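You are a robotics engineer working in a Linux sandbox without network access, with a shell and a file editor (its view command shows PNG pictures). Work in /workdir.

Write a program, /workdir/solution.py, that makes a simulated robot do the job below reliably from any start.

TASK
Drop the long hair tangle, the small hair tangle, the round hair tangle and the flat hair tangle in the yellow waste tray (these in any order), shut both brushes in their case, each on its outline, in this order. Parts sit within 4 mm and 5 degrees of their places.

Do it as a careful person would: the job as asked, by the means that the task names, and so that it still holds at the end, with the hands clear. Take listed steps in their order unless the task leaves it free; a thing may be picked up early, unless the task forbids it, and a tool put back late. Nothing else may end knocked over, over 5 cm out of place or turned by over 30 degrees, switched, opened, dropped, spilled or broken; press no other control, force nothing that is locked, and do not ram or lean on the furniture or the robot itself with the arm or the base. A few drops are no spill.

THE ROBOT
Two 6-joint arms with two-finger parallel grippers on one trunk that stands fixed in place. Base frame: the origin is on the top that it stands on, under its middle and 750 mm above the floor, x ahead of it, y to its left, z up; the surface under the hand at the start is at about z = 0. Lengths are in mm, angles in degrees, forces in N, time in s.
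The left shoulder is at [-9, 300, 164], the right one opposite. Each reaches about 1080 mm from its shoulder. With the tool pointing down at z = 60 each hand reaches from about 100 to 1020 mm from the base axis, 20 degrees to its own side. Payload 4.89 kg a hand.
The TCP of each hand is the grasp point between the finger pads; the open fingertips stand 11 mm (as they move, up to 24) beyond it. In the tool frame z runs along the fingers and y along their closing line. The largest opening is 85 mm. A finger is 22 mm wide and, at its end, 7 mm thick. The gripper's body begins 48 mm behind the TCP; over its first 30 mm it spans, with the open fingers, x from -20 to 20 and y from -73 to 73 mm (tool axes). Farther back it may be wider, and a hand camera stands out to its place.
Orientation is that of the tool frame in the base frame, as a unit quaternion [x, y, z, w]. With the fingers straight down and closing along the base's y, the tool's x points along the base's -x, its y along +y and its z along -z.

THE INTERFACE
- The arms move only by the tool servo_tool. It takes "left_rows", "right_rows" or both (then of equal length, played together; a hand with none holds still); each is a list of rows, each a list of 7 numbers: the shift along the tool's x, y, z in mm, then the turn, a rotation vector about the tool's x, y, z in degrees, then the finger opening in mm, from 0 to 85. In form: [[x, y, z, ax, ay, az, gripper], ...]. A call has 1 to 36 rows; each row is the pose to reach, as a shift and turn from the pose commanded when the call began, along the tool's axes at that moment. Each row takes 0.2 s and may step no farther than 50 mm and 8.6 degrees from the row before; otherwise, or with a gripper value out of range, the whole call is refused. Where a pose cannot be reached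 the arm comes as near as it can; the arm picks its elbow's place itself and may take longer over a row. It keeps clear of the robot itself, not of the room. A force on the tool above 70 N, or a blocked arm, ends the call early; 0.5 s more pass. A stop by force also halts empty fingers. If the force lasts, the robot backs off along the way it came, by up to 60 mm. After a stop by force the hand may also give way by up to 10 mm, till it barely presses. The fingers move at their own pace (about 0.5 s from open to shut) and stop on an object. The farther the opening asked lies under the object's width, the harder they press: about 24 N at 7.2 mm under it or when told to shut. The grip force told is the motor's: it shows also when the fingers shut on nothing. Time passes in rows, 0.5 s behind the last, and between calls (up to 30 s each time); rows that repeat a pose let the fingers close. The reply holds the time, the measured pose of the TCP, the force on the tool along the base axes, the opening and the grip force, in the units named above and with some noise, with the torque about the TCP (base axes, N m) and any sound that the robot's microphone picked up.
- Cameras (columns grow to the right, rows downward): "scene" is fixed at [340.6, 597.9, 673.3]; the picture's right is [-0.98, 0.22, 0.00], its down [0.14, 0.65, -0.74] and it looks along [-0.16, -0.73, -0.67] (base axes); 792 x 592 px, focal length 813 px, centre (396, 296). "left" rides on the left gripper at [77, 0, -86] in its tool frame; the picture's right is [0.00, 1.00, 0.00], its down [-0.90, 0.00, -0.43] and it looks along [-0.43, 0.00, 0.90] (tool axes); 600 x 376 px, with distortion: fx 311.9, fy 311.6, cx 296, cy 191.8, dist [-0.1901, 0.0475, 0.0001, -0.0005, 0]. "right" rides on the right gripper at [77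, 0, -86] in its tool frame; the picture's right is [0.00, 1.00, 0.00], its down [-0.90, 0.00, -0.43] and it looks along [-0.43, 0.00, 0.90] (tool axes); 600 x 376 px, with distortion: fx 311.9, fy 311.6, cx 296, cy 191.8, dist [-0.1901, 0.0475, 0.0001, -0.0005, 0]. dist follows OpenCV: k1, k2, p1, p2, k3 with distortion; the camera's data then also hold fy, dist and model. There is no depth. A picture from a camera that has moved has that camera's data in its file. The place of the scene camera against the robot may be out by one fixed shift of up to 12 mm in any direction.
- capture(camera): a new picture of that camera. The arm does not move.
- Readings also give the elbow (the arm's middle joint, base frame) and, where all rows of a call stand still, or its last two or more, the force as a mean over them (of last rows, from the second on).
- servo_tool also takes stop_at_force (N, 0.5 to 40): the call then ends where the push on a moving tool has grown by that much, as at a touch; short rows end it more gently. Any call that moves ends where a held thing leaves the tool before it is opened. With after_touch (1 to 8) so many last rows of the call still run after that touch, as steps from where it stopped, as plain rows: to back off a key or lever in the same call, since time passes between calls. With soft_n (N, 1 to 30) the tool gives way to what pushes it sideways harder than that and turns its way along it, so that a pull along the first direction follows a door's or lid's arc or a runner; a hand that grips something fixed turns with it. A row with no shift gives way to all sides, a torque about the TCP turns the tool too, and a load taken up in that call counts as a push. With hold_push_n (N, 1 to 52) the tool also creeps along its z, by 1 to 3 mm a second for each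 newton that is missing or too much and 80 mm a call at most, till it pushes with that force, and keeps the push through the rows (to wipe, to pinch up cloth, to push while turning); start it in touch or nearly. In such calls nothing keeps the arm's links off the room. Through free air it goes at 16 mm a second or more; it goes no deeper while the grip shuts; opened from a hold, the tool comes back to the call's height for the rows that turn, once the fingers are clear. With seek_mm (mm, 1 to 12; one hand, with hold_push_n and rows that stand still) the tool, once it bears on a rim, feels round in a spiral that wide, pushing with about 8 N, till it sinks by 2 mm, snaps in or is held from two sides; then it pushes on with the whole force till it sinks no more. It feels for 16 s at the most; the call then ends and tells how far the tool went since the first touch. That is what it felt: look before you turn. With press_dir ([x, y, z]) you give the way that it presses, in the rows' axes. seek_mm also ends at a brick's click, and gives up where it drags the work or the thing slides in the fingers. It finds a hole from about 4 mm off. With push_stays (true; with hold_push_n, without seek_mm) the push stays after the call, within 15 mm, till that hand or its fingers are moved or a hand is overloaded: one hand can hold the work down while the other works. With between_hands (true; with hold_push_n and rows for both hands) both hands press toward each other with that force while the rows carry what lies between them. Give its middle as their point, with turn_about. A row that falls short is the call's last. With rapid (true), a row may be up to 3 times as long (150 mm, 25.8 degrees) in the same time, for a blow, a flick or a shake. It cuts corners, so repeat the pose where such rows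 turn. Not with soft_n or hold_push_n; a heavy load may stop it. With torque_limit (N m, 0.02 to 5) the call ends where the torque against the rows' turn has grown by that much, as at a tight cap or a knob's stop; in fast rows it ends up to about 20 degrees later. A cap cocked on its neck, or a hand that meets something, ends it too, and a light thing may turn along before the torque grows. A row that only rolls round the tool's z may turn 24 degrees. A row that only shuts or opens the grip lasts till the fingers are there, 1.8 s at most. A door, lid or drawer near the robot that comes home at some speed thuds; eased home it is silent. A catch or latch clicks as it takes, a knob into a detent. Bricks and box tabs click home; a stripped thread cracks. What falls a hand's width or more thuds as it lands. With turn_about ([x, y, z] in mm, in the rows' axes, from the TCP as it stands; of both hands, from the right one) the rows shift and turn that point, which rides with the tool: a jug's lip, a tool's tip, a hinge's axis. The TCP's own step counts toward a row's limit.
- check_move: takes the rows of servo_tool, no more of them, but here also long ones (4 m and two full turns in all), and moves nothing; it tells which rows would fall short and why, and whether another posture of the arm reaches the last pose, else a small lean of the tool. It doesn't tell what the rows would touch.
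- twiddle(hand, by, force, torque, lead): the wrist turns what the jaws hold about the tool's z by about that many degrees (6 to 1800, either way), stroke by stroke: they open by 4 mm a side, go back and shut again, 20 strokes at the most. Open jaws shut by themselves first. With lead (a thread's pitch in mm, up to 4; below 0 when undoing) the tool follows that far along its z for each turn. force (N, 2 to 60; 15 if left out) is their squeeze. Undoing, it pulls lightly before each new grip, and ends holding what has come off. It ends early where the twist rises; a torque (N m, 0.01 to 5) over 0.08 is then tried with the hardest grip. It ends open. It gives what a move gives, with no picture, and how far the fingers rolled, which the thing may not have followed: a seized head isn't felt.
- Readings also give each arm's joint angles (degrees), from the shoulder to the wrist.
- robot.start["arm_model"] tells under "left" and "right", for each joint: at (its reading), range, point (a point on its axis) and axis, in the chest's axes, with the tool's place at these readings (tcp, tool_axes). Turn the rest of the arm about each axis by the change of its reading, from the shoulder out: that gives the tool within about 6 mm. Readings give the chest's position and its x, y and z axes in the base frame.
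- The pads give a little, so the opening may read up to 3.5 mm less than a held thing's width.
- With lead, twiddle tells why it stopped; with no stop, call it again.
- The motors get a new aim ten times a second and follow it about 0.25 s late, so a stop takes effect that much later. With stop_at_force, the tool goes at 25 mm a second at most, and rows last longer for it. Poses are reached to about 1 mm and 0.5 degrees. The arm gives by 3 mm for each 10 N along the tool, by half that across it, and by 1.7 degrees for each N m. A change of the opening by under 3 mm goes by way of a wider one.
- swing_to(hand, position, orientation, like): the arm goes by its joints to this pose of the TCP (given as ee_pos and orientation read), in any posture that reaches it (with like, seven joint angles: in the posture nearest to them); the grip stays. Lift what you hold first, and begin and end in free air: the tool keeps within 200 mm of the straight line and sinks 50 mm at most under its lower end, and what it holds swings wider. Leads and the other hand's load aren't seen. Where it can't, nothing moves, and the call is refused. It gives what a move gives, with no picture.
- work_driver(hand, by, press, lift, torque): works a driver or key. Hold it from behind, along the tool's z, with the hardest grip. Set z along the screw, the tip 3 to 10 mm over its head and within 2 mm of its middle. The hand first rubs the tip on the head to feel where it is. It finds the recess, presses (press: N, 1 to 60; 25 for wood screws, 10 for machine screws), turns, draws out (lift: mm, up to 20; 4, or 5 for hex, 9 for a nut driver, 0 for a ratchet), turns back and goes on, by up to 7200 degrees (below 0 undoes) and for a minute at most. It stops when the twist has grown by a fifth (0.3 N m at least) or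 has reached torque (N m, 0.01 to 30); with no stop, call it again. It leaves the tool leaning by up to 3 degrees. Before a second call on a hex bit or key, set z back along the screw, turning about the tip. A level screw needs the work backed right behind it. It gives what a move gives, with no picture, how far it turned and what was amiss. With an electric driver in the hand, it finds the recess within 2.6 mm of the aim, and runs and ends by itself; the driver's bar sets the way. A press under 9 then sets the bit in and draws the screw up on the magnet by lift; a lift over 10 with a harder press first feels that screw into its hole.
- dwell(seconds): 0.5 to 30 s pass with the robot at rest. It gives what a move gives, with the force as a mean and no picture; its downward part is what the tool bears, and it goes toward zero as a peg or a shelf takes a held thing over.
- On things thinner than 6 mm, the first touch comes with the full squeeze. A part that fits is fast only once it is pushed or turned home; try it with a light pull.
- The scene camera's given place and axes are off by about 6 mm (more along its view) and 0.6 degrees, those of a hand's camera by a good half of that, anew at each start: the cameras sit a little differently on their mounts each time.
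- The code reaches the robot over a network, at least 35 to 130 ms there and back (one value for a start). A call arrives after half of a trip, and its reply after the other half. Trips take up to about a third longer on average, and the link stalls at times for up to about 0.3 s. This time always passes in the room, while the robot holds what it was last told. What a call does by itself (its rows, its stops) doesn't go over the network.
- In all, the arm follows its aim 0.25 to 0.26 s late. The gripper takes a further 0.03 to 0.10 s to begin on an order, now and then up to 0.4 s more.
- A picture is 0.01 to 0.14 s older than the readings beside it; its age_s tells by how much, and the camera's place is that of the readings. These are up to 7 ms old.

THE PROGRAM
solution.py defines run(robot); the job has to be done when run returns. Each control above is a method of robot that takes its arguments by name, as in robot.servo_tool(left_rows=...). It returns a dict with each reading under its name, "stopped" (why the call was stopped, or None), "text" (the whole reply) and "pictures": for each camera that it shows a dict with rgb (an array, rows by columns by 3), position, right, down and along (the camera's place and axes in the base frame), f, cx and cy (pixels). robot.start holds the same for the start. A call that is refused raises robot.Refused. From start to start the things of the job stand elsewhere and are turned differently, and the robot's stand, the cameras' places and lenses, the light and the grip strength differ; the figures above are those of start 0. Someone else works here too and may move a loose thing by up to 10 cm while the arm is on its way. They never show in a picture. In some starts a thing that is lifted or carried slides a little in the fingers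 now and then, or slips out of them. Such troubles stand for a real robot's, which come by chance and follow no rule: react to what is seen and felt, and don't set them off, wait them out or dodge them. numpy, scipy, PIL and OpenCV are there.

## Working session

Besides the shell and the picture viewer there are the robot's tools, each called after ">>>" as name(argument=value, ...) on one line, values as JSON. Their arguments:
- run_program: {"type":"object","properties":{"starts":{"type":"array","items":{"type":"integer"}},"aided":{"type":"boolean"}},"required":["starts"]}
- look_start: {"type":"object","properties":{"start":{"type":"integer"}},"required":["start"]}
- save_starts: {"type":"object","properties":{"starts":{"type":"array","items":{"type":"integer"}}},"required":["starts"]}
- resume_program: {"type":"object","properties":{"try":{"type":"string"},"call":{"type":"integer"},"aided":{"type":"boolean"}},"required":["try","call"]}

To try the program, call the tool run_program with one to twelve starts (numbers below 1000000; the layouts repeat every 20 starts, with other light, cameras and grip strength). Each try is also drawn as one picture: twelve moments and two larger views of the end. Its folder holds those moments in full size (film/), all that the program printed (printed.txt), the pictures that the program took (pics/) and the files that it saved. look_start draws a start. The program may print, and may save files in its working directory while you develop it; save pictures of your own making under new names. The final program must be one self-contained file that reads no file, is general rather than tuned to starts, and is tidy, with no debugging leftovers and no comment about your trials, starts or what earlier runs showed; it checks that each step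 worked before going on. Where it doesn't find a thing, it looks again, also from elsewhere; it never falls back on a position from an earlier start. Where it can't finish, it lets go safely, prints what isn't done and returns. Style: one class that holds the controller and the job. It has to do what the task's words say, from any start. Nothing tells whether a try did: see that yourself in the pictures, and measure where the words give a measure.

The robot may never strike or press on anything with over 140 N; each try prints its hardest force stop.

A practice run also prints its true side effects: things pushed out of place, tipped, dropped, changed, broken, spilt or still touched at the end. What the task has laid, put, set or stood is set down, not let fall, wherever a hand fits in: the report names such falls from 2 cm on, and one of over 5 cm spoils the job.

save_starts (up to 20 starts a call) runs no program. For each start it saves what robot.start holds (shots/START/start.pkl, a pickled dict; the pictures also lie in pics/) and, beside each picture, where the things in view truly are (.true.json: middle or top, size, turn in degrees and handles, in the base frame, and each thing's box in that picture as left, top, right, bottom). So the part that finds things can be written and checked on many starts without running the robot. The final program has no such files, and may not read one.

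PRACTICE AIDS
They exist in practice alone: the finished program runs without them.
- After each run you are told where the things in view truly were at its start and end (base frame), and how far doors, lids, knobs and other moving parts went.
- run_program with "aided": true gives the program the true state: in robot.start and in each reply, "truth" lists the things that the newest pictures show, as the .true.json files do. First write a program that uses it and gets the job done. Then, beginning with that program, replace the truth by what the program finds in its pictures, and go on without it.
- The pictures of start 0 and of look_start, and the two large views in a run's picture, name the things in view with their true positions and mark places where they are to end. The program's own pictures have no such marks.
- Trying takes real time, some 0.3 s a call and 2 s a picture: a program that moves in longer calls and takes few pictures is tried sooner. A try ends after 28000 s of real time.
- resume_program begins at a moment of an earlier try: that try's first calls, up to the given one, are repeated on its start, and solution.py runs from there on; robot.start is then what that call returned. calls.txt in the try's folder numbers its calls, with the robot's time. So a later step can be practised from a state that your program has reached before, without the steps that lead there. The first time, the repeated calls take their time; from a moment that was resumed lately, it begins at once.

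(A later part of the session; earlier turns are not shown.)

View /workdir/v/scenes0.png

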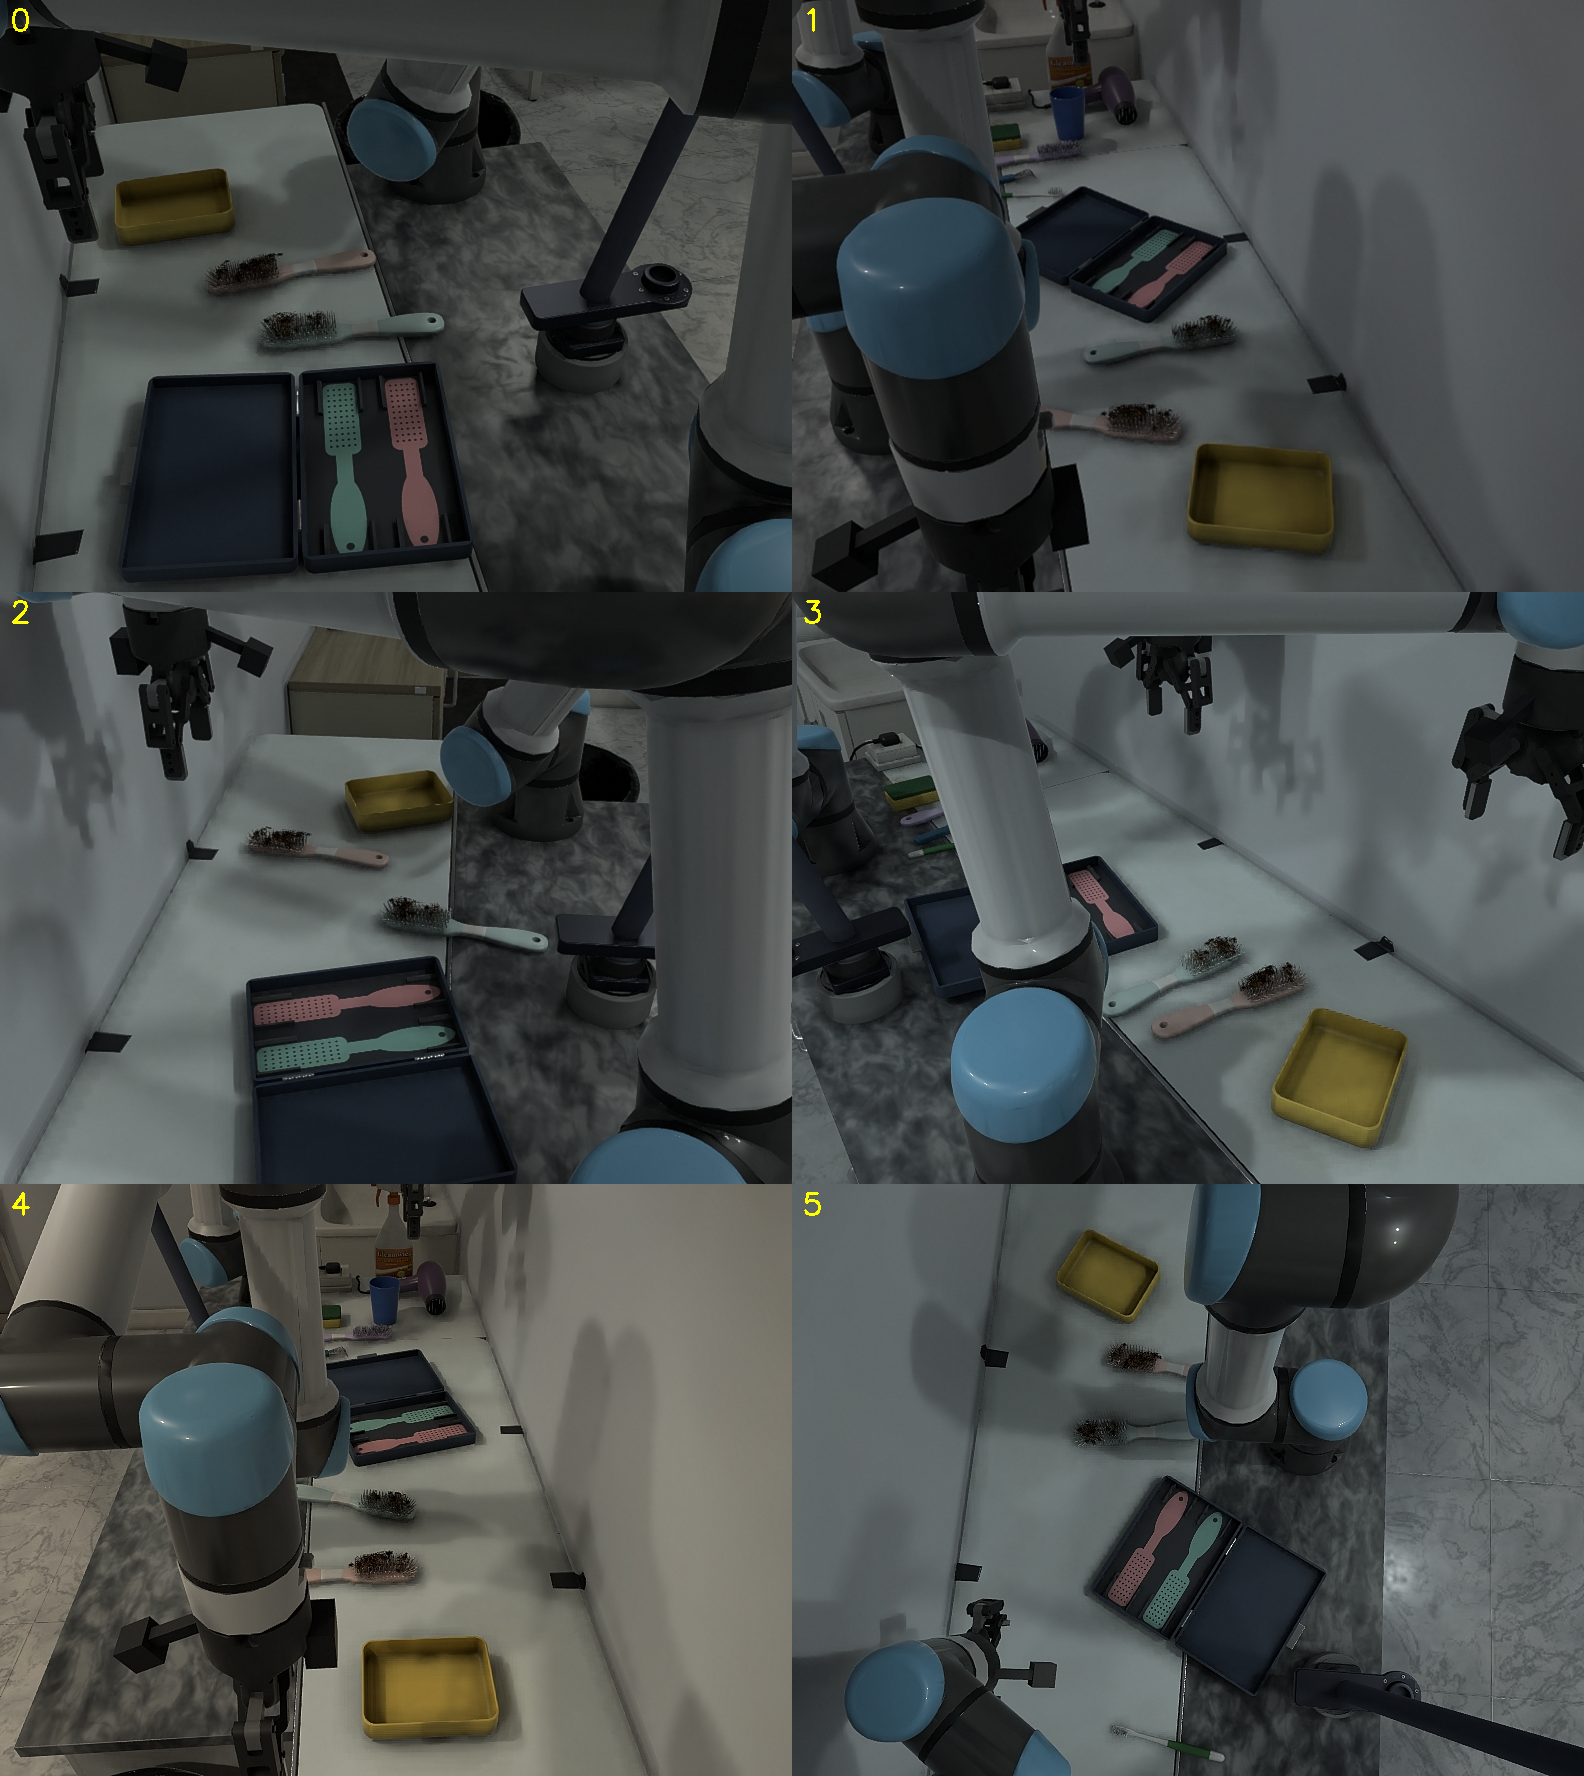

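View /workdir/v/scenes1.png

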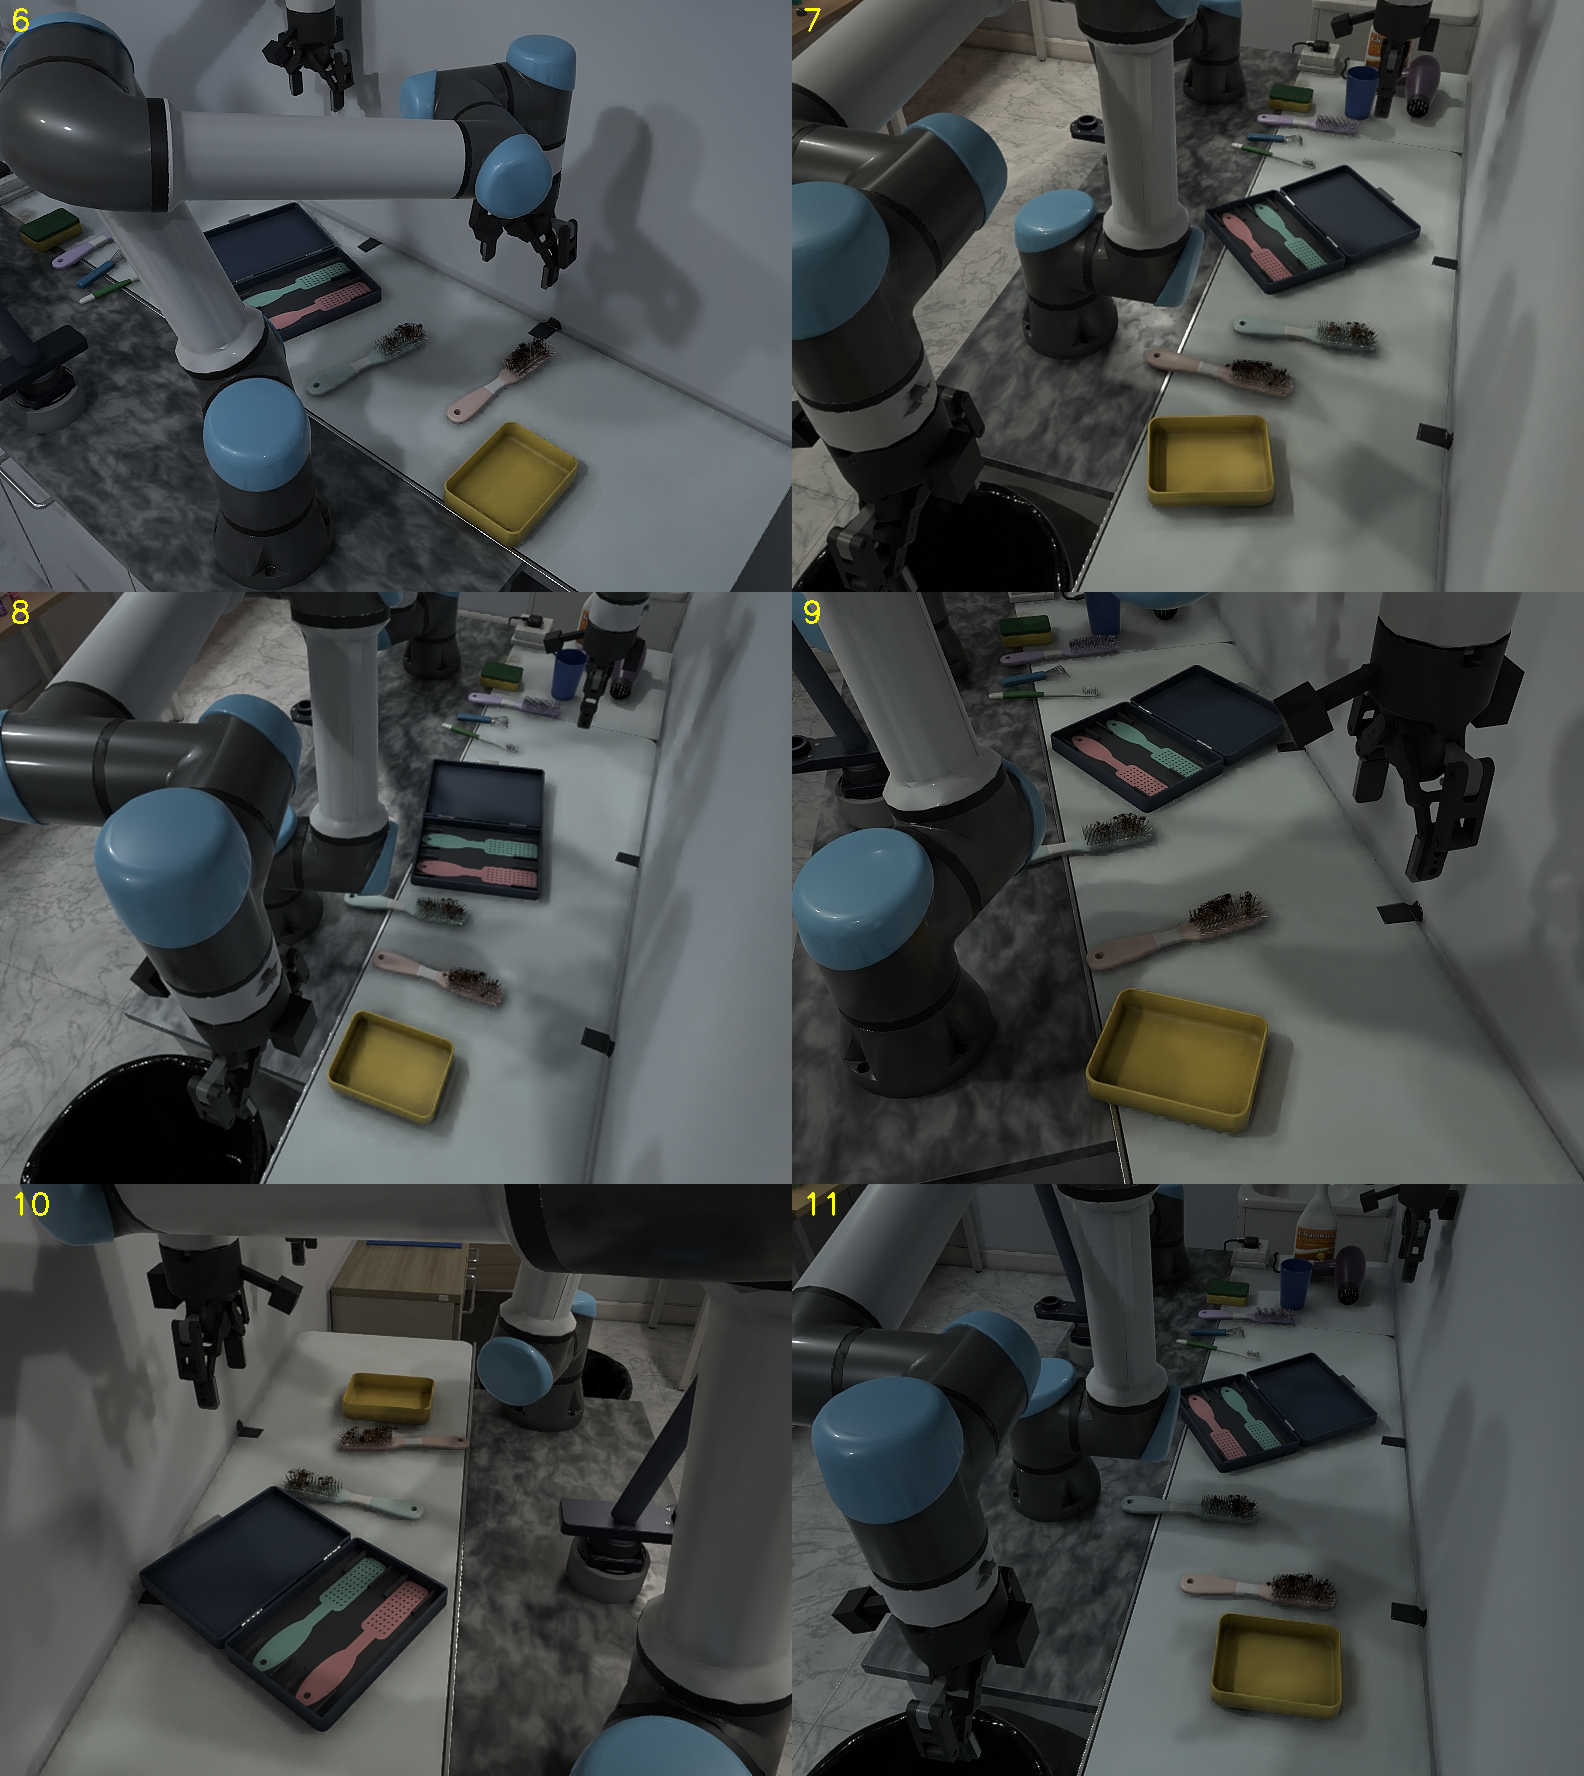

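View /workdir/v/scenes2.png

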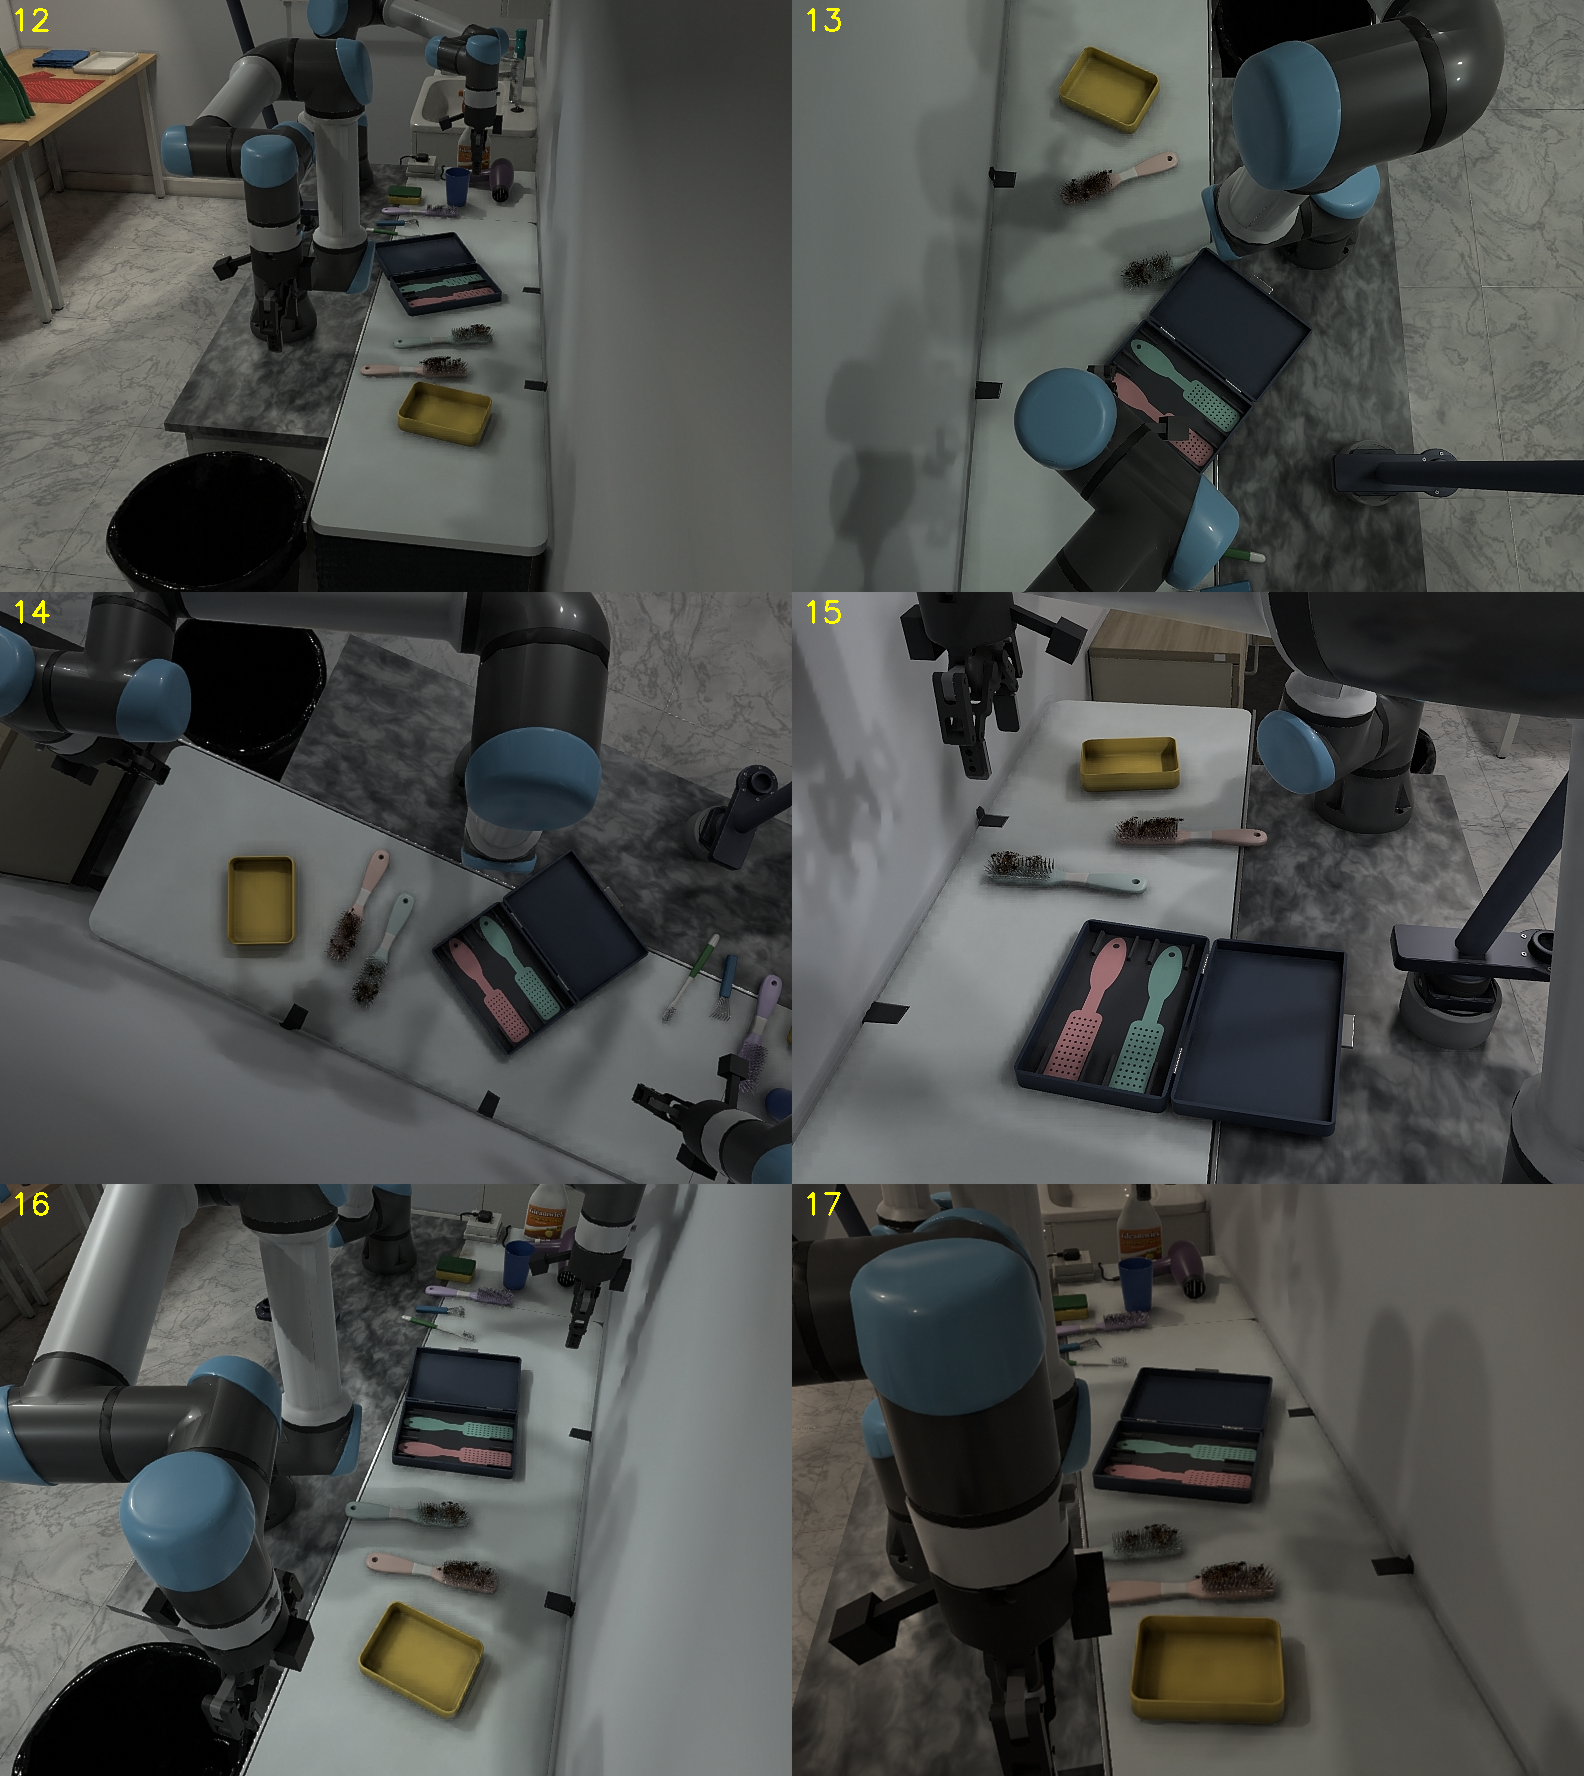

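```bash
cd /workdir; cat > tr.py <<'E'
import json,pickle,sys
def truth(i):
    T={}
    for c in ('scene','left','right'):
        for t in json.load(open(f'shots/{i}/pics/000_{c}.true.json'))['things']:
            T.setdefault(t['name'],t)
    return T
def start(i): return pickle.load(open(f'shots/{i}/start.pkl','rb'))
E
python3 -c "
from tr import *
for i in range(20):
    T=truth(i); s=start(i)
    print(i,'L',s['left_ee_pos'],'R',s['right_ee_pos'],'cam',s['pictures']['scene']['position'],'chest',s['chest position'], s['left_orientation']==[0,1,0,0], s['right_orientation']==[0,1,0,0])
    for n in ['brush case','mint hairbrush','pink hairbrush','yellow waste tray']:
        t=T.get(n); print('   ',n[:6],t and (t['centre'],t['size'],t['yaw']),end='')
    t=T['brush case lid']; print('\n    lid',t['handles'],t['pivot'],t['axis'],t['now'], [k for k in T if k not in ['brush case','mint hairbrush','pink hairbrush','yellow waste tray','brush case lid','waste tray'] and 'tangle' not in k])
"
```

```text
0 L [473.8, 26.7, 325.0] R [388.2, -481.9, 284.9] cam [340.6 597.9 673.3] chest [0.1, -0.3, 164.0] True True
    brush  ([257.0, 91.0, 12.0], [158.0, 236.0, 24.0], 173.0)    mint h ([248.0, -104.0, 14.0], [224.0, 48.0, 29.0], -5.0)    pink h ([304.0, -234.0, 14.0], [224.0, 48.0, 29.0], 4.0)    yellow ([451.0, -403.0, 18.0], [120.0, 160.0, 35.0], -88.0)
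    lid [[503.0, 62.0, 32.0]] [337.0, 81.0, 24.0] [0.12, 0.99, 0.0] 176.0 []
1 L [384.8, -53.0, 331.8] R [207.1, -920.7, 257.0] cam [  237.6 -1231.7   732.3] chest [0.2, -0.0, 163.9] True True
    brush  ([458.0, -193.0, 12.0], [158.0, 236.0, 24.0], -48.0)    mint h ([428.0, -386.0, 14.0], [224.0, 48.0, 29.0], -1.0)    pink h ([310.0, -516.0, 14.0], [224.0, 48.0, 29.0], -23.0)    yellow ([473.0, -690.0, 18.0], [120.0, 160.0, 35.0], -112.0)
    lid [[294.0, -8.0, 32.0]] [405.0, -133.0, 24.0] [-0.75, -0.66, 0.0] 176.0 ['old toothbrush', 'brush-cleaning rake']
2 L [474.1, -22.8, 300.4] R [362.7, -477.1, 318.1] cam [194.5 697.2 661.5] chest [0.1, -0.1, 164.0] True True
    brush  ([299.0, 71.0, 12.0], [158.0, 236.0, 24.0], -74.0)    mint h ([176.0, -110.0, 14.0], [224.0, 48.0, 29.0], -11.0)    pink h ([399.0, -279.0, 14.0], [224.0, 48.0, 29.0], -8.0)    yellow ([287.0, -428.0, 18.0], [120.0, 160.0, 35.0], -70.0)
    lid [[232.0, 309.0, 32.0]] [277.0, 149.0, 24.0] [-0.96, -0.27, 0.0] 176.0 []
3 L [472.8, -42.4, 302.6] R [504.0, -550.3, 343.5] cam [ -88.5 -869.7  661. ] chest [-0.3, 0.1, 164.1] True False
    brush  ([330.0, 6.0, 12.0], [158.0, 236.0, 24.0], -8.0)    mint h ([353.0, -213.0, 14.0], [224.0, 48.0, 29.0], 0.0)    pink h ([385.0, -297.0, 14.0], [224.0, 48.0, 29.0], -8.0)    yellow ([407.0, -473.0, 18.0], [120.0, 160.0, 35.0], -62.0)
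    lid [[84.0, 39.0, 32.0]] [249.0, 17.0, 24.0] [-0.13, -0.99, 0.0] 176.0 []
4 L [387.3, -29.2, 343.1] R [207.5, -917.8, 251.8] cam [  291.  -1217.1   726.3] chest [0.2, 0.0, 164.0] True True
    brush  ([366.0, -176.0, 12.0], [158.0, 236.0, 24.0], -75.0)    mint h ([261.0, -381.0, 14.0], [224.0, 48.0, 29.0], -20.0)    pink h ([248.0, -544.0, 14.0], [224.0, 48.0, 29.0], 0.0)    yellow ([352.0, -745.0, 18.0], [120.0, 160.0, 35.0], -91.0)
    lid [[304.0, 64.0, 33.0]] [346.0, -98.0, 24.0] [-0.97, -0.25, 0.0] 175.4 ['old toothbrush', 'brush-cleaning rake', 'lilac hairbrush', 'plastic cup']
5 L [474.1, -24.7, 300.6] R [206.8, -923.2, 261.2] cam [ 243.1 -119.3 1131.8] chest [-0.1, 0.0, 163.9] True True
    brush  ([284.0, -186.0, 12.0], [158.0, 236.0, 24.0], -28.0)    mint h ([354.0, -399.0, 14.0], [224.0, 48.0, 29.0], 7.0)    pink h ([313.0, -524.0, 14.0], [224.0, 48.0, 29.0], -8.0)    yellow ([432.0, -685.0, 18.0], [120.0, 160.0, 35.0], -115.0)
    lid [[64.0, -71.0, 32.0]] [212.0, -148.0, 24.0] [-0.46, -0.89, 0.0] 176.0 ['old toothbrush', 'lilac hairbrush']
6 L [560.0, -32.2, 312.9] R [443.5, -510.8, 263.1] cam [-311.  -947.   910.5] chest [0.1, -0.1, 163.9] True True
    brush  ([425.0, -105.0, 12.0], [158.0, 236.0, 24.0], -106.0)    mint h ([378.0, -301.0, 14.0], [224.0, 48.0, 29.0], -14.0)    pink h ([475.0, -488.0, 14.0], [224.0, 48.0, 29.0], -7.0)    yellow ([319.0, -610.0, 18.0], [120.0, 160.0, 35.0], -91.0)
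    lid [[494.0, 133.0, 32.0]] [448.0, -27.0, 24.0] [-0.96, 0.28, 0.0] 176.0 []
7 L [467.3, -84.1, 293.8] R [206.1, -928.0, 305.7] cam [  474.3 -1154.4   822.7] chest [-0.1, 0.1, 164.1] True True
    brush  ([320.0, -121.0, 12.0], [158.0, 236.0, 24.0], -137.0)    mint h ([420.0, -337.0, 14.0], [224.0, 48.0, 29.0], 6.0)    pink h ([313.0, -452.0, 14.0], [224.0, 48.0, 29.0], 0.0)    yellow None
    lid [[500.0, 50.0, 32.0]] [379.0, -65.0, 24.0] [-0.69, 0.73, 0.0] 176.0 ['old toothbrush']
8 L [474.7, -6.2, 253.8] R [289.7, -765.8, 340.2] cam [ 474.3 -905.9  855.6] chest [0.1, -0.2, 163.9] True True
    brush  ([355.0, -185.0, 12.0], [158.0, 236.0, 24.0], -79.0)    mint h ([266.0, -341.0, 14.0], [224.0, 48.0, 29.0], 8.0)    pink h ([362.0, -454.0, 14.0], [224.0, 48.0, 29.0], 0.0)    yellow ([349.0, -621.0, 18.0], [120.0, 160.0, 35.0], -90.0)
    lid [[307.0, 58.0, 32.0]] [340.0, -106.0, 24.0] [-0.98, -0.19, 0.0] 176.0 ['old toothbrush', 'brush-cleaning rake', 'lilac hairbrush']
9 L [386.5, -40.4, 337.2] R [463.8, -567.4, 320.7] cam [ 225.3 -936.4  651.4] chest [0.0, -0.0, 164.0] True False
    brush  ([378.0, 37.0, 12.0], [158.0, 236.0, 24.0], -151.0)    mint h ([253.0, -159.0, 14.0], [224.0, 48.0, 29.0], 5.0)    pink h ([355.0, -349.0, 14.0], [224.0, 48.0, 29.0], 9.0)    yellow ([315.0, -522.0, 18.0], [120.0, 160.0, 35.0], -119.0)
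    lid [[594.0, 158.0, 32.0]] [448.0, 77.0, 24.0] [-0.49, 0.87, 0.0] 176.0 []
10 L [473.9, 31.8, 277.5] R [506.9, -474.5, 256.9] cam [203.7 636.1 613.6] chest [-0.1, -0.1, 164.0] True True
    brush  ([330.0, 135.0, 12.0], [158.0, 236.0, 24.0], 149.0)    mint h ([362.0, -105.0, 14.0], [224.0, 48.0, 29.0], -9.0)    pink h ([302.0, -266.0, 14.0], [224.0, 48.0, 29.0], 9.0)    yellow ([344.0, -394.0, 18.0], [120.0, 160.0, 35.0], -90.0)
    lid [[543.0, 8.0, 32.0]] [400.0, 93.0, 24.0] [0.51, 0.86, 0.0] 176.0 []
11 L [594.1, -43.2, 274.2] R [206.9, -922.1, 255.3] cam [  428.  -1179.1   771.3] chest [-0.0, 0.1, 164.2] True True
    brush  ([327.0, -188.0, 12.0], [158.0, 236.0, 24.0], -147.0)    mint h ([289.0, -429.0, 14.0], [224.0, 48.0, 29.0], 3.0)    pink h ([416.0, -574.0, 14.0], [224.0, 48.0, 29.0], 3.0)    yellow ([452.0, -696.0, 18.0], [120.0, 160.0, 35.0], -88.0)
    lid [[534.0, -52.0, 32.0]] [394.0, -144.0, 24.0] [-0.55, 0.83, 0.0] 176.0 []
12 L [469.3, -71.6, 275.7] R [207.5, -917.4, 329.9] cam [  521.7 -1932.2  1010.9] chest [-0.1, 0.0, 164.0] True True
    brush  ([413.0, -225.0, 12.0], [158.0, 236.0, 24.0], -65.0)    mint h ([427.0, -441.0, 14.0], [224.0, 48.0, 29.0], 15.0)    pink h ([375.0, -563.0, 14.0], [224.0, 48.0, 29.0], 6.0)    yellow None
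    lid [[307.0, 0.0, 32.0]] [378.0, -151.0, 24.0] [-0.9, -0.43, 0.0] 176.0 ['old toothbrush', 'brush-cleaning rake', 'lilac hairbrush', 'plastic cup']
13 L [385.5, -48.7, 297.5] R [302.2, -775.2, 259.9] cam [ 283.5  -22.6 1062.2] chest [-0.0, -0.0, 164.1] True True
    brush  ([319.0, -119.0, 12.0], [158.0, 236.0, 24.0], 51.0)    mint h ([296.0, -359.0, 14.0], [224.0, 48.0, 29.0], 19.0)    pink h ([411.0, -519.0, 14.0], [224.0, 48.0, 29.0], 22.0)    yellow ([434.0, -694.0, 18.0], [120.0, 160.0, 35.0], -117.0)
    lid [[162.0, -311.0, 32.0]] [267.0, -181.0, 24.0] [0.77, -0.63, 0.0] 176.0 ['old toothbrush', 'brush-cleaning rake', 'lilac hairbrush']
14 L [474.6, -11.4, 256.3] R [350.9, -889.6, 324.4] cam [ 422.9 -462.5 1116.3] chest [-0.2, 0.0, 163.9] True False
    brush  ([403.0, -254.0, 12.0], [158.0, 236.0, 24.0], -30.0)    mint h ([445.0, -474.0, 14.0], [224.0, 48.0, 29.0], 0.0)    pink h ([389.0, -549.0, 14.0], [224.0, 48.0, 29.0], 0.0)    yellow ([455.0, -714.0, 18.0], [120.0, 160.0, 35.0], -65.0)
    lid [[188.0, -130.0, 32.0]] [332.0, -214.0, 24.0] [-0.5, -0.87, 0.0] 176.0 ['old toothbrush', 'lilac hairbrush', 'brush-cleaning rake', 'plastic cup']
15 L [474.1, -20.6, 301.0] R [470.3, -603.0, 341.1] cam [215.  573.9 624.6] chest [-0.0, -0.1, 164.0] True True
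    brush  ([360.0, 36.0, 12.0], [158.0, 236.0, 24.0], -6.0)    mint h ([477.0, -185.0, 14.0], [224.0, 48.0, 29.0], -2.0)    pink h ([318.0, -301.0, 14.0], [224.0, 48.0, 29.0], 5.0)    yellow ([440.0, -483.0, 18.0], [120.0, 160.0, 35.0], -80.0)
    lid [[114.0, 63.0, 32.0]] [280.0, 45.0, 24.0] [-0.11, -0.99, 0.0] 176.0 []
16 L [552.6, -96.4, 263.0] R [313.4, -785.9, 291.9] cam [ 493.6 -938.2  866.7] chest [0.3, 0.1, 163.9] True False
    brush  ([384.0, -175.0, 12.0], [158.0, 236.0, 24.0], -83.0)    mint h ([340.0, -377.0, 14.0], [224.0, 48.0, 29.0], 10.0)    pink h ([412.0, -478.0, 14.0], [224.0, 48.0, 29.0], 4.0)    yellow ([436.0, -629.0, 18.0], [120.0, 160.0, 35.0], -102.0)
    lid [[354.0, 71.0, 32.0]] [374.0, -95.0, 24.0] [-0.99, -0.12, 0.0] 176.0 []
17 L [387.2, -33.5, 348.3] R [207.4, -917.4, 261.4] cam [  247.4 -1230.6   672.1] chest [0.0, -0.1, 164.1] True True
    brush  ([398.0, -296.0, 12.0], [158.0, 236.0, 24.0], -110.0)    mint h ([259.0, -481.0, 14.0], [224.0, 48.0, 29.0], -1.0)    pink h ([360.0, -568.0, 14.0], [224.0, 48.0, 29.0], -7.0)    yellow ([361.0, -701.0, 18.0], [120.0, 160.0, 35.0], -103.0)
    lid [[485.0, -64.0, 32.0]] [426.0, -221.0, 24.0] [-0.94, 0.35, 0.0] 176.0 ['old toothbrush', 'brush-cleaning rake', 'lilac hairbrush']
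18 L [468.7, -75.3, 263.9] R [471.9, -602.8, 326.4] cam [ 375.  -918.1  764.2] chest [0.0, 0.1, 163.9] True True
    brush  ([465.0, -81.0, 12.0], [158.0, 236.0, 24.0], -13.0)    mint h ([221.0, -210.0, 14.0], [224.0, 48.0, 29.0], -13.0)    pink h ([412.0, -373.0, 14.0], [224.0, 48.0, 29.0], 7.0)    yellow ([487.0, -509.0, 18.0], [120.0, 160.0, 35.0], -83.0)
    lid [[223.0, -27.0, 32.0]] [386.0, -63.0, 24.0] [-0.22, -0.98, 0.0] 176.0 []
19 L [557.8, -61.3, 307.3] R [353.5, -524.1, 344.3] cam [-379.  -844.5  951.2] chest [-0.0, -0.2, 164.1] True False
    brush  ([356.0, -63.0, 12.0], [158.0, 236.0, 24.0], -113.0)    mint h ([442.0, -251.0, 14.0], [224.0, 48.0, 29.0], -5.0)    pink h ([398.0, -339.0, 14.0], [224.0, 48.0, 29.0], -3.0)    yellow ([416.0, -509.0, 18.0], [120.0, 160.0, 35.0], -115.0)
    lid [[454.0, 165.0, 32.0]] [388.0, 11.0, 24.0] [-0.92, 0.4, 0.0] 176.0 []
```

```bash
cd /workdir; cat > lib0.py <<'E'
import numpy as np, cv2, pickle
from scipy.spatial.transform import Rotation as Rot
def tool(yaw=0,tilt=0,tilt_dir=0):
    """fingers down; yaw about base z; then lean so that fingers point toward azimuth tilt_dir"""
    R=Rot.from_euler('z',yaw,degrees=True).as_matrix()@np.diag([-1.,1,-1])
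    a=np.radians(tilt_dir); ax=np.array([np.sin(a),-np.cos(a),0])
    return Rot.from_rotvec(ax*np.radians(tilt)).as_matrix()@R
class B:
    def __init__(s,robot):
        s.r=robot; s.last=robot.start; s.grip={h:min(85,robot.start[h+'_grip_width']) for h in('left','right')}; s.n=0
        s.T={}; s.upd(robot.start)
    def upd(s,o):
        s.last={**s.last,**o}
        t=o.get('truth') or []
        if isinstance(t,dict): t=t.get('things',[])
        for x in t: s.T[x['name']]=x
        return o
    def pose(s,h): return np.array(s.last[h+'_ee_pos'],float),Rot.from_quat(s.last[h+'_orientation']).as_matrix()
    def rows(s,h,p,R,g,step,astep):
        p0,R0=s.pose(h); d=R0.T@(np.array(p,float)-p0); rv=Rot.from_matrix(R0.T@R).as_rotvec(degrees=True)
        n=int(max(1,np.ceil(np.linalg.norm(d)/step),np.ceil(np.linalg.norm(rv)/astep)))
        return [[*map(float,d*k/n),*map(float,rv*k/n),float(g)] for k in range(1,n+1)]
    def go(s,h,p,R=None,g=None,step=35,astep=7,hold=1,**kw):
        if R is None: R=s.pose(h)[1]
        if g is not None: s.grip[h]=g
        while True:
            rows=s.rows(h,p,R,s.grip[h],step,astep); rows+=[rows[-1]]*hold
            o=s.upd(s.r.servo_tool(**{h+'_rows':rows[:36]},**kw))
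            if o['stopped']: print('STOP',o['stopped'])
            if len(rows)<=36 or o['stopped']: return o
    def g(s,h,w,n=1):
        s.grip[h]=w
        return s.upd(s.r.servo_tool(**{h+'_rows':[[0,0,0,0,0,0,w]]*n}))
    def cap(s,c,name=None):
        o=s.upd(s.r.capture(camera=c)); p=o['pictures'][c]
        if name: pickle.dump((p,s.T),open(name+'.pkl','wb'))
        return p
    def st(s,h,tag=''):
        L=s.last; print(tag,h,L[h+'_ee_pos'],'F',L[h+'_wrist_force'],'w',L[h+'_grip_width'],'gf',L[h+'_gripper_force'],'t',L['clock'])
E
cat > exp.py <<'E'
def run(robot):
    b=B(robot)
    print(type(robot.start['truth']), [m for m in dir(robot) if not m.startswith('_')])
    o=b.go('right',[400,-400,250],tool(0)); print(o['text'], list(o.keys()), list(o['pictures'].keys()))
    b.go('left',[400,250,325],tool(0))
    b.go('right',[375,-230,110],tool(0)); b.cap('right','a')
    b.go('right',[375,-230,60],tool(0)); b.cap('right','b')
    b.go('right',[400,-230,120],tool(0,25,180)); b.cap('right','c')
    b.go('right',[340,-110,120],tool(0,25,180)); b.cap('right','d')
    b.go('right',[310,-110,60],tool(0)); b.cap('right','e')
    b.go('right',[330,-200,200],tool(0,25,180)); b.cap('right','f')
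    b.go('right',[400,-400,250],tool(0))
    b.go('left',[360,90,200],tool(0,25,180)); b.cap('left','g')
    b.go('left',[290,90,110],tool(0,25,180)); b.cap('left','h')
    b.go('left',[440,62,90],tool(0)); b.cap('left','i')
    b.go('left',[190,100,110],tool(0)); b.cap('left','j')
    b.go('left',[400,250,325],tool(0))
    print(robot.check_move(left_rows=[[0,-900,200,0,0,0,85]]))
E
cat lib0.py exp.py > solution.py
```

```text
(no output)
```

>>> run_program(starts=[0], aided=true)

```text
start 0: the program ran to its end; ended at 27 s after 25 calls; force stops 0; side effects: none; picture: runs/002_start0/film.png
truly, at the start (base frame, mm): long hair tangle middle [348.0, -227.0, 32.0]; waste tray top [451.0, -403.0, 4.0], turned -88.0 degrees; small hair tangle middle [391.0, -229.0, 32.0]; round hair tangle middle [328.0, -111.0, 32.0]; flat hair tangle middle [288.0, -110.0, 32.0]; brush case middle [257.0, 91.0, 12.0], turned 173.0 degrees; mint hairbrush middle [248.0, -104.0, 14.0], turned -5.0 degrees; pink hairbrush middle [304.0, -234.0, 14.0], turned 4.0 degrees; yellow waste tray middle [451.0, -403.0, 18.0], turned -88.0 degrees; brush case lid middle [420.0, 72.0, 15.0], turned to 176.0 degrees (shut 0.0, open 176.0)
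truly, at the end (base frame, mm): long hair tangle middle [348.0, -227.0, 32.0]; waste tray top [451.0, -403.0, 4.0], turned -88.0 degrees; small hair tangle middle [391.0, -229.0, 32.0]; round hair tangle middle [328.0, -111.0, 32.0]; flat hair tangle middle [288.0, -110.0, 32.0]; brush case middle [257.0, 91.0, 12.0], turned 173.0 degrees; mint hairbrush middle [248.0, -104.0, 14.0], turned -5.0 degrees; pink hairbrush middle [304.0, -234.0, 14.0], turned 4.0 degrees; yellow waste tray middle [451.0, -403.0, 18.0], turned -88.0 degrees; brush case lid middle [420.0, 72.0, 15.0], turned to 176.0 degrees (shut 0.0, open 176.0); old toothbrush middle [210.0, 365.0, 8.0], turned -10.0 degrees
truly, parts that move: brush case lid turns from 0 (shut) to 176 (open) degrees: 176 at the start, 176 to 176 on the way, 176 at the end
_moment', 'left_grip_width', 'left_gripper_force', 'left_joint angles', 'left_elbow', 'right_ee_pos', 'right_orientation', 'right_wrist_force', 'right_moment', 'right_grip_width', 'right_gripper_force', 'right_joint angles', 'right_elbow', "right joints allow a turn about the tool's z of", 'chest position', 'chest axes', 'truth', 'pictures'] []
{'stopped': None, 'text': 'left hand would fall short: row 1 (row 1: the arm would meet the other arm; short by 344.0 mm and 0.0 degrees; no clear posture reaches the last pose from here)', 'left hand would fall short': 'row 1 (row 1: the arm would meet the other arm; short by 344.0 mm and 0.0 degrees; no clear posture reaches the last pose from here)', 'truth': [{'name': 'long hair tangle', 'centre': [348.0, -227.0, 32.0], 'corners': [[371.0, -215.0, 28.0], [367.0, -212.0, 31.0], [325.0, -231.0, 32.0], [334.0, -244.0, 31.0]], 'top_z': 38.0}, {'name': 'waste tray', 'top': [451.0, -403.0, 4.0], 'size': [114.0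, 154.0], 'yaw': -88.0}, {'name': 'small hair tangle', 'centre': [391.0, -229.0, 32.0], 'corners': [[396.0, -215.0, 30.0], [392.0, -214.0, 30.0], [385.0, -243.0, 30.0], [388.0, -244.0, 30.0]], 'top_z': 36.0}, {'name': 'round hair tangle', 'centre': [328.0, -111.0, 32.0], 'corners': [[344.0, -113.0, 32.0], [331.0, -95.0, 29.0], [311.0, -101.0, 32.0], [320.0, -130.0, 28.0]], 'top_z': 38.0}, {'name': 'flat hair tangle', 'centre': [288.0, -110.0, 32.0], 'corners': [[293.0, -100.0, 32.0], [288.0, -96.0, 31.0], [283.0, -123.0, 29.0], [287.0, -123.0, 30.0]], 'top_z': 36.0}, {'name': 'brush case', 'centre': [257.0, 91.0, 12.0], 'size': [158.0, 236.0, 24.0], 'yaw': 173.0, 'tilt': 0, 'foot_top_z': [0.0, 24.0]}, {'name': 'mint hairbrush', 'centre': [248.0, -104.0, 14.0], 'size': [224.0, 48.0, 29.0], 'yaw': -5.0, 'tilt': 0, 'foot_top_z': [0.0, 29.0]}, {'name': 'pink hairbrush', 'centre': [304.0, -234.0, 14.0], 'size': [224.0, 48.0, 29.0], 'yaw': 4.0, 'tilt': 0, 'foot_top_z': [0.0, 29.0]}, {'name': 'yellow waste tray', 'centre': [451.0, -403.0, 18.0], 'size': [120.0, 160.0, 35.0], 'yaw': -88.0, 'tilt': 0, 'foot_top_z': [0.0, 35.0]}, {'name': 'brush case lid', 'centre': [420.0, 72.0, 15.0], 'handles': [[503.0, 62.0, 32.0]], 'moves': 'turns', 'axis': [0.12, 0.99, 0.0], 'pivot': [337.0, 81.0, 24.0], 'now': 176.0, 'shut_open': [0.0, 176.0]}, {'name': 'old toothbrush', 'centre': [210.0, 365.0, 8.0], 'size': [190.0, 15.0, 17.0], 'yaw': -10.0, 'tilt': 0, 'foot_top_z': [0.0, 17.0], 'handles': [[173.0, 371.0, 4.0]]}], 'pictures': {}}
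```

```bash
cd /workdir; ls runs/002_start0 runs/002_start0/pics; cat runs/002_start0/calls.txt | head -8; head -c 1800 runs/002_start0/printed.txt; cat > mont.py <<'E'
import sys,cv2,numpy as np,glob
def mont(ims,out,cols=2,scale=1.0,gamma=0.7,labels=None):
    ims=[cv2.resize(i,None,fx=scale,fy=scale,interpolation=cv2.INTER_CUBIC if scale>1 else cv2.INTER_AREA) for i in ims]
    H=max(i.shape[0] for i in ims); W=max(i.shape[1] for i in ims)
    rows=(len(ims)+cols-1)//cols; M=np.zeros((rows*H,cols*W,3),np.uint8)
    for k,i in enumerate(ims):
        i=(255*(i/255.)**gamma).astype(np.uint8).copy()
        cv2.putText(i,str(labels[k] if labels else k),(4,16),0,0.5,(0,255,255),1)
        M[k//cols*H:k//cols*H+i.shape[0],k%cols*W:k%cols*W+i.shape[1]]=i
    cv2.imwrite(out,M)
if __name__=='__main__':
    out,cols,scale=sys.argv[1],int(sys.argv[2]),float(sys.argv[3]); fs=sys.argv[4:]
    mont([cv2.imread(f) for f in fs],out,cols,scale,labels=[f.split('/')[-1][:-4] for f in fs])
E
python3 mont.py v/m.png 2 1.3 $(ls runs/002_start0/pics/*.png | grep -v 000_ | head -6);python3 mont.py v/m2.png 2 1.3 $(ls runs/002_start0/pics/*.png | grep -v 000_ | tail -4)
```

```text
runs/002_start0:
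a.pkl
b.pkl
c.pkl
calls.txt
d.pkl
e.pkl
f.pkl
film
film.png
g.pkl
h.pkl
i.pkl
j.pkl
pics
printed.txt
solution.py

runs/002_start0/pics:
000_left.json
000_left.png
000_right.json
000_right.png
000_scene.json
000_scene.png
005_right.json
005_right.png
007_right.json
007_right.png
009_right.json
009_right.png
011_right.json
011_right.png
014_right.json
014_right.png
016_right.json
016_right.png
020_left.json
020_left.png
022_left.json
022_left.png
024_left.json
024_left.png
027_left.json
027_left.png
1 1.4 s servo_tool
2 3.6 s servo_tool
3 5.8 s servo_tool
4 5.8 s capture
5 7.0 s servo_tool
6 7.1 s capture
7 8.7 s servo_tool
8 8.7 s capture
<class 'list'> ['Refused', 'start']
clock: 1.4
left_ee_pos: [473.8, 26.7, 325.0]
left_orientation: [0.0, 1.0, 0.0, 0.0]
left_wrist_force: [0.5, 0.3, 0.2]
left_moment: [-0.02, -0.01, 0.0]
left_grip_width: 85.3
left_gripper_force: 0.0
left_joint angles: [29.9, 8.6, 0.0, 84.0, 92.6, 90.0, 29.9]
left_elbow: [109.9, 379.6, 583.9]
right_ee_pos: [399.4, -401.1, 249.6]
right_orientation: [0.0, 1.0, -0.001, 0.0]
right_wrist_force: [-0.5, 0.0, 0.0]
right_moment: [-0.04, 0.01, -0.01]
right_grip_width: 85.3
right_gripper_force: 0.0
right_joint angles: [-20.0, -24.3, 0.0, 123.1, 98.8, 90.1, -19.9]
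right_elbow: [-98.7, -352.8, 549.2]
right joints allow a turn about the tool's z of: [190.0, -150.0]
chest position: [0.1, -0.3, 164.0]
chest axes: [[1.0, 0.0, 0.0], [0.0, 1.0, 0.0], [0.0, 0.0, 1.0]] ['stopped', 'text', 'clock', 'left_ee_pos', 'left_orientation', 'left_wrist_force', 'left_moment', 'left_grip_width', 'left_gripper_force', 'left_joint angles', 'left_elbow', 'right_ee_pos', 'right_orientation', 'right_wrist_force', 'right_moment', 'right_grip_width', 'right_gripper_force', 'right_joint angles', 'right_elbow', "right joints allow a turn about the tool's z of", 'chest position', 'chest axes', 'truth', 'pictures'] []
{'stopped': None, 'text': 'left hand would fall short: row 1 (row 1: the arm would meet the other arm; short by 344.0 mm and 0.0 degrees; no clear posture reaches the last pose from here)', 'left hand would fall short': 'row 1 (row 1: the arm would meet the other arm; short by 344.0 mm and 0.0 degrees; no clear posture reaches the last pose from here)', 'truth': [{'name': 'long hair tangle', 'centre': [348.0, -227.0, 32.0], 'corners': [[371.0, -215.0, 28.0], [367.0, -212.0, 31.0], [325.0, -231.0, 32.0], [334.0, -244.0, 31.0]], 'top_z': 38.0}, {'name': 'waste tray', 
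```

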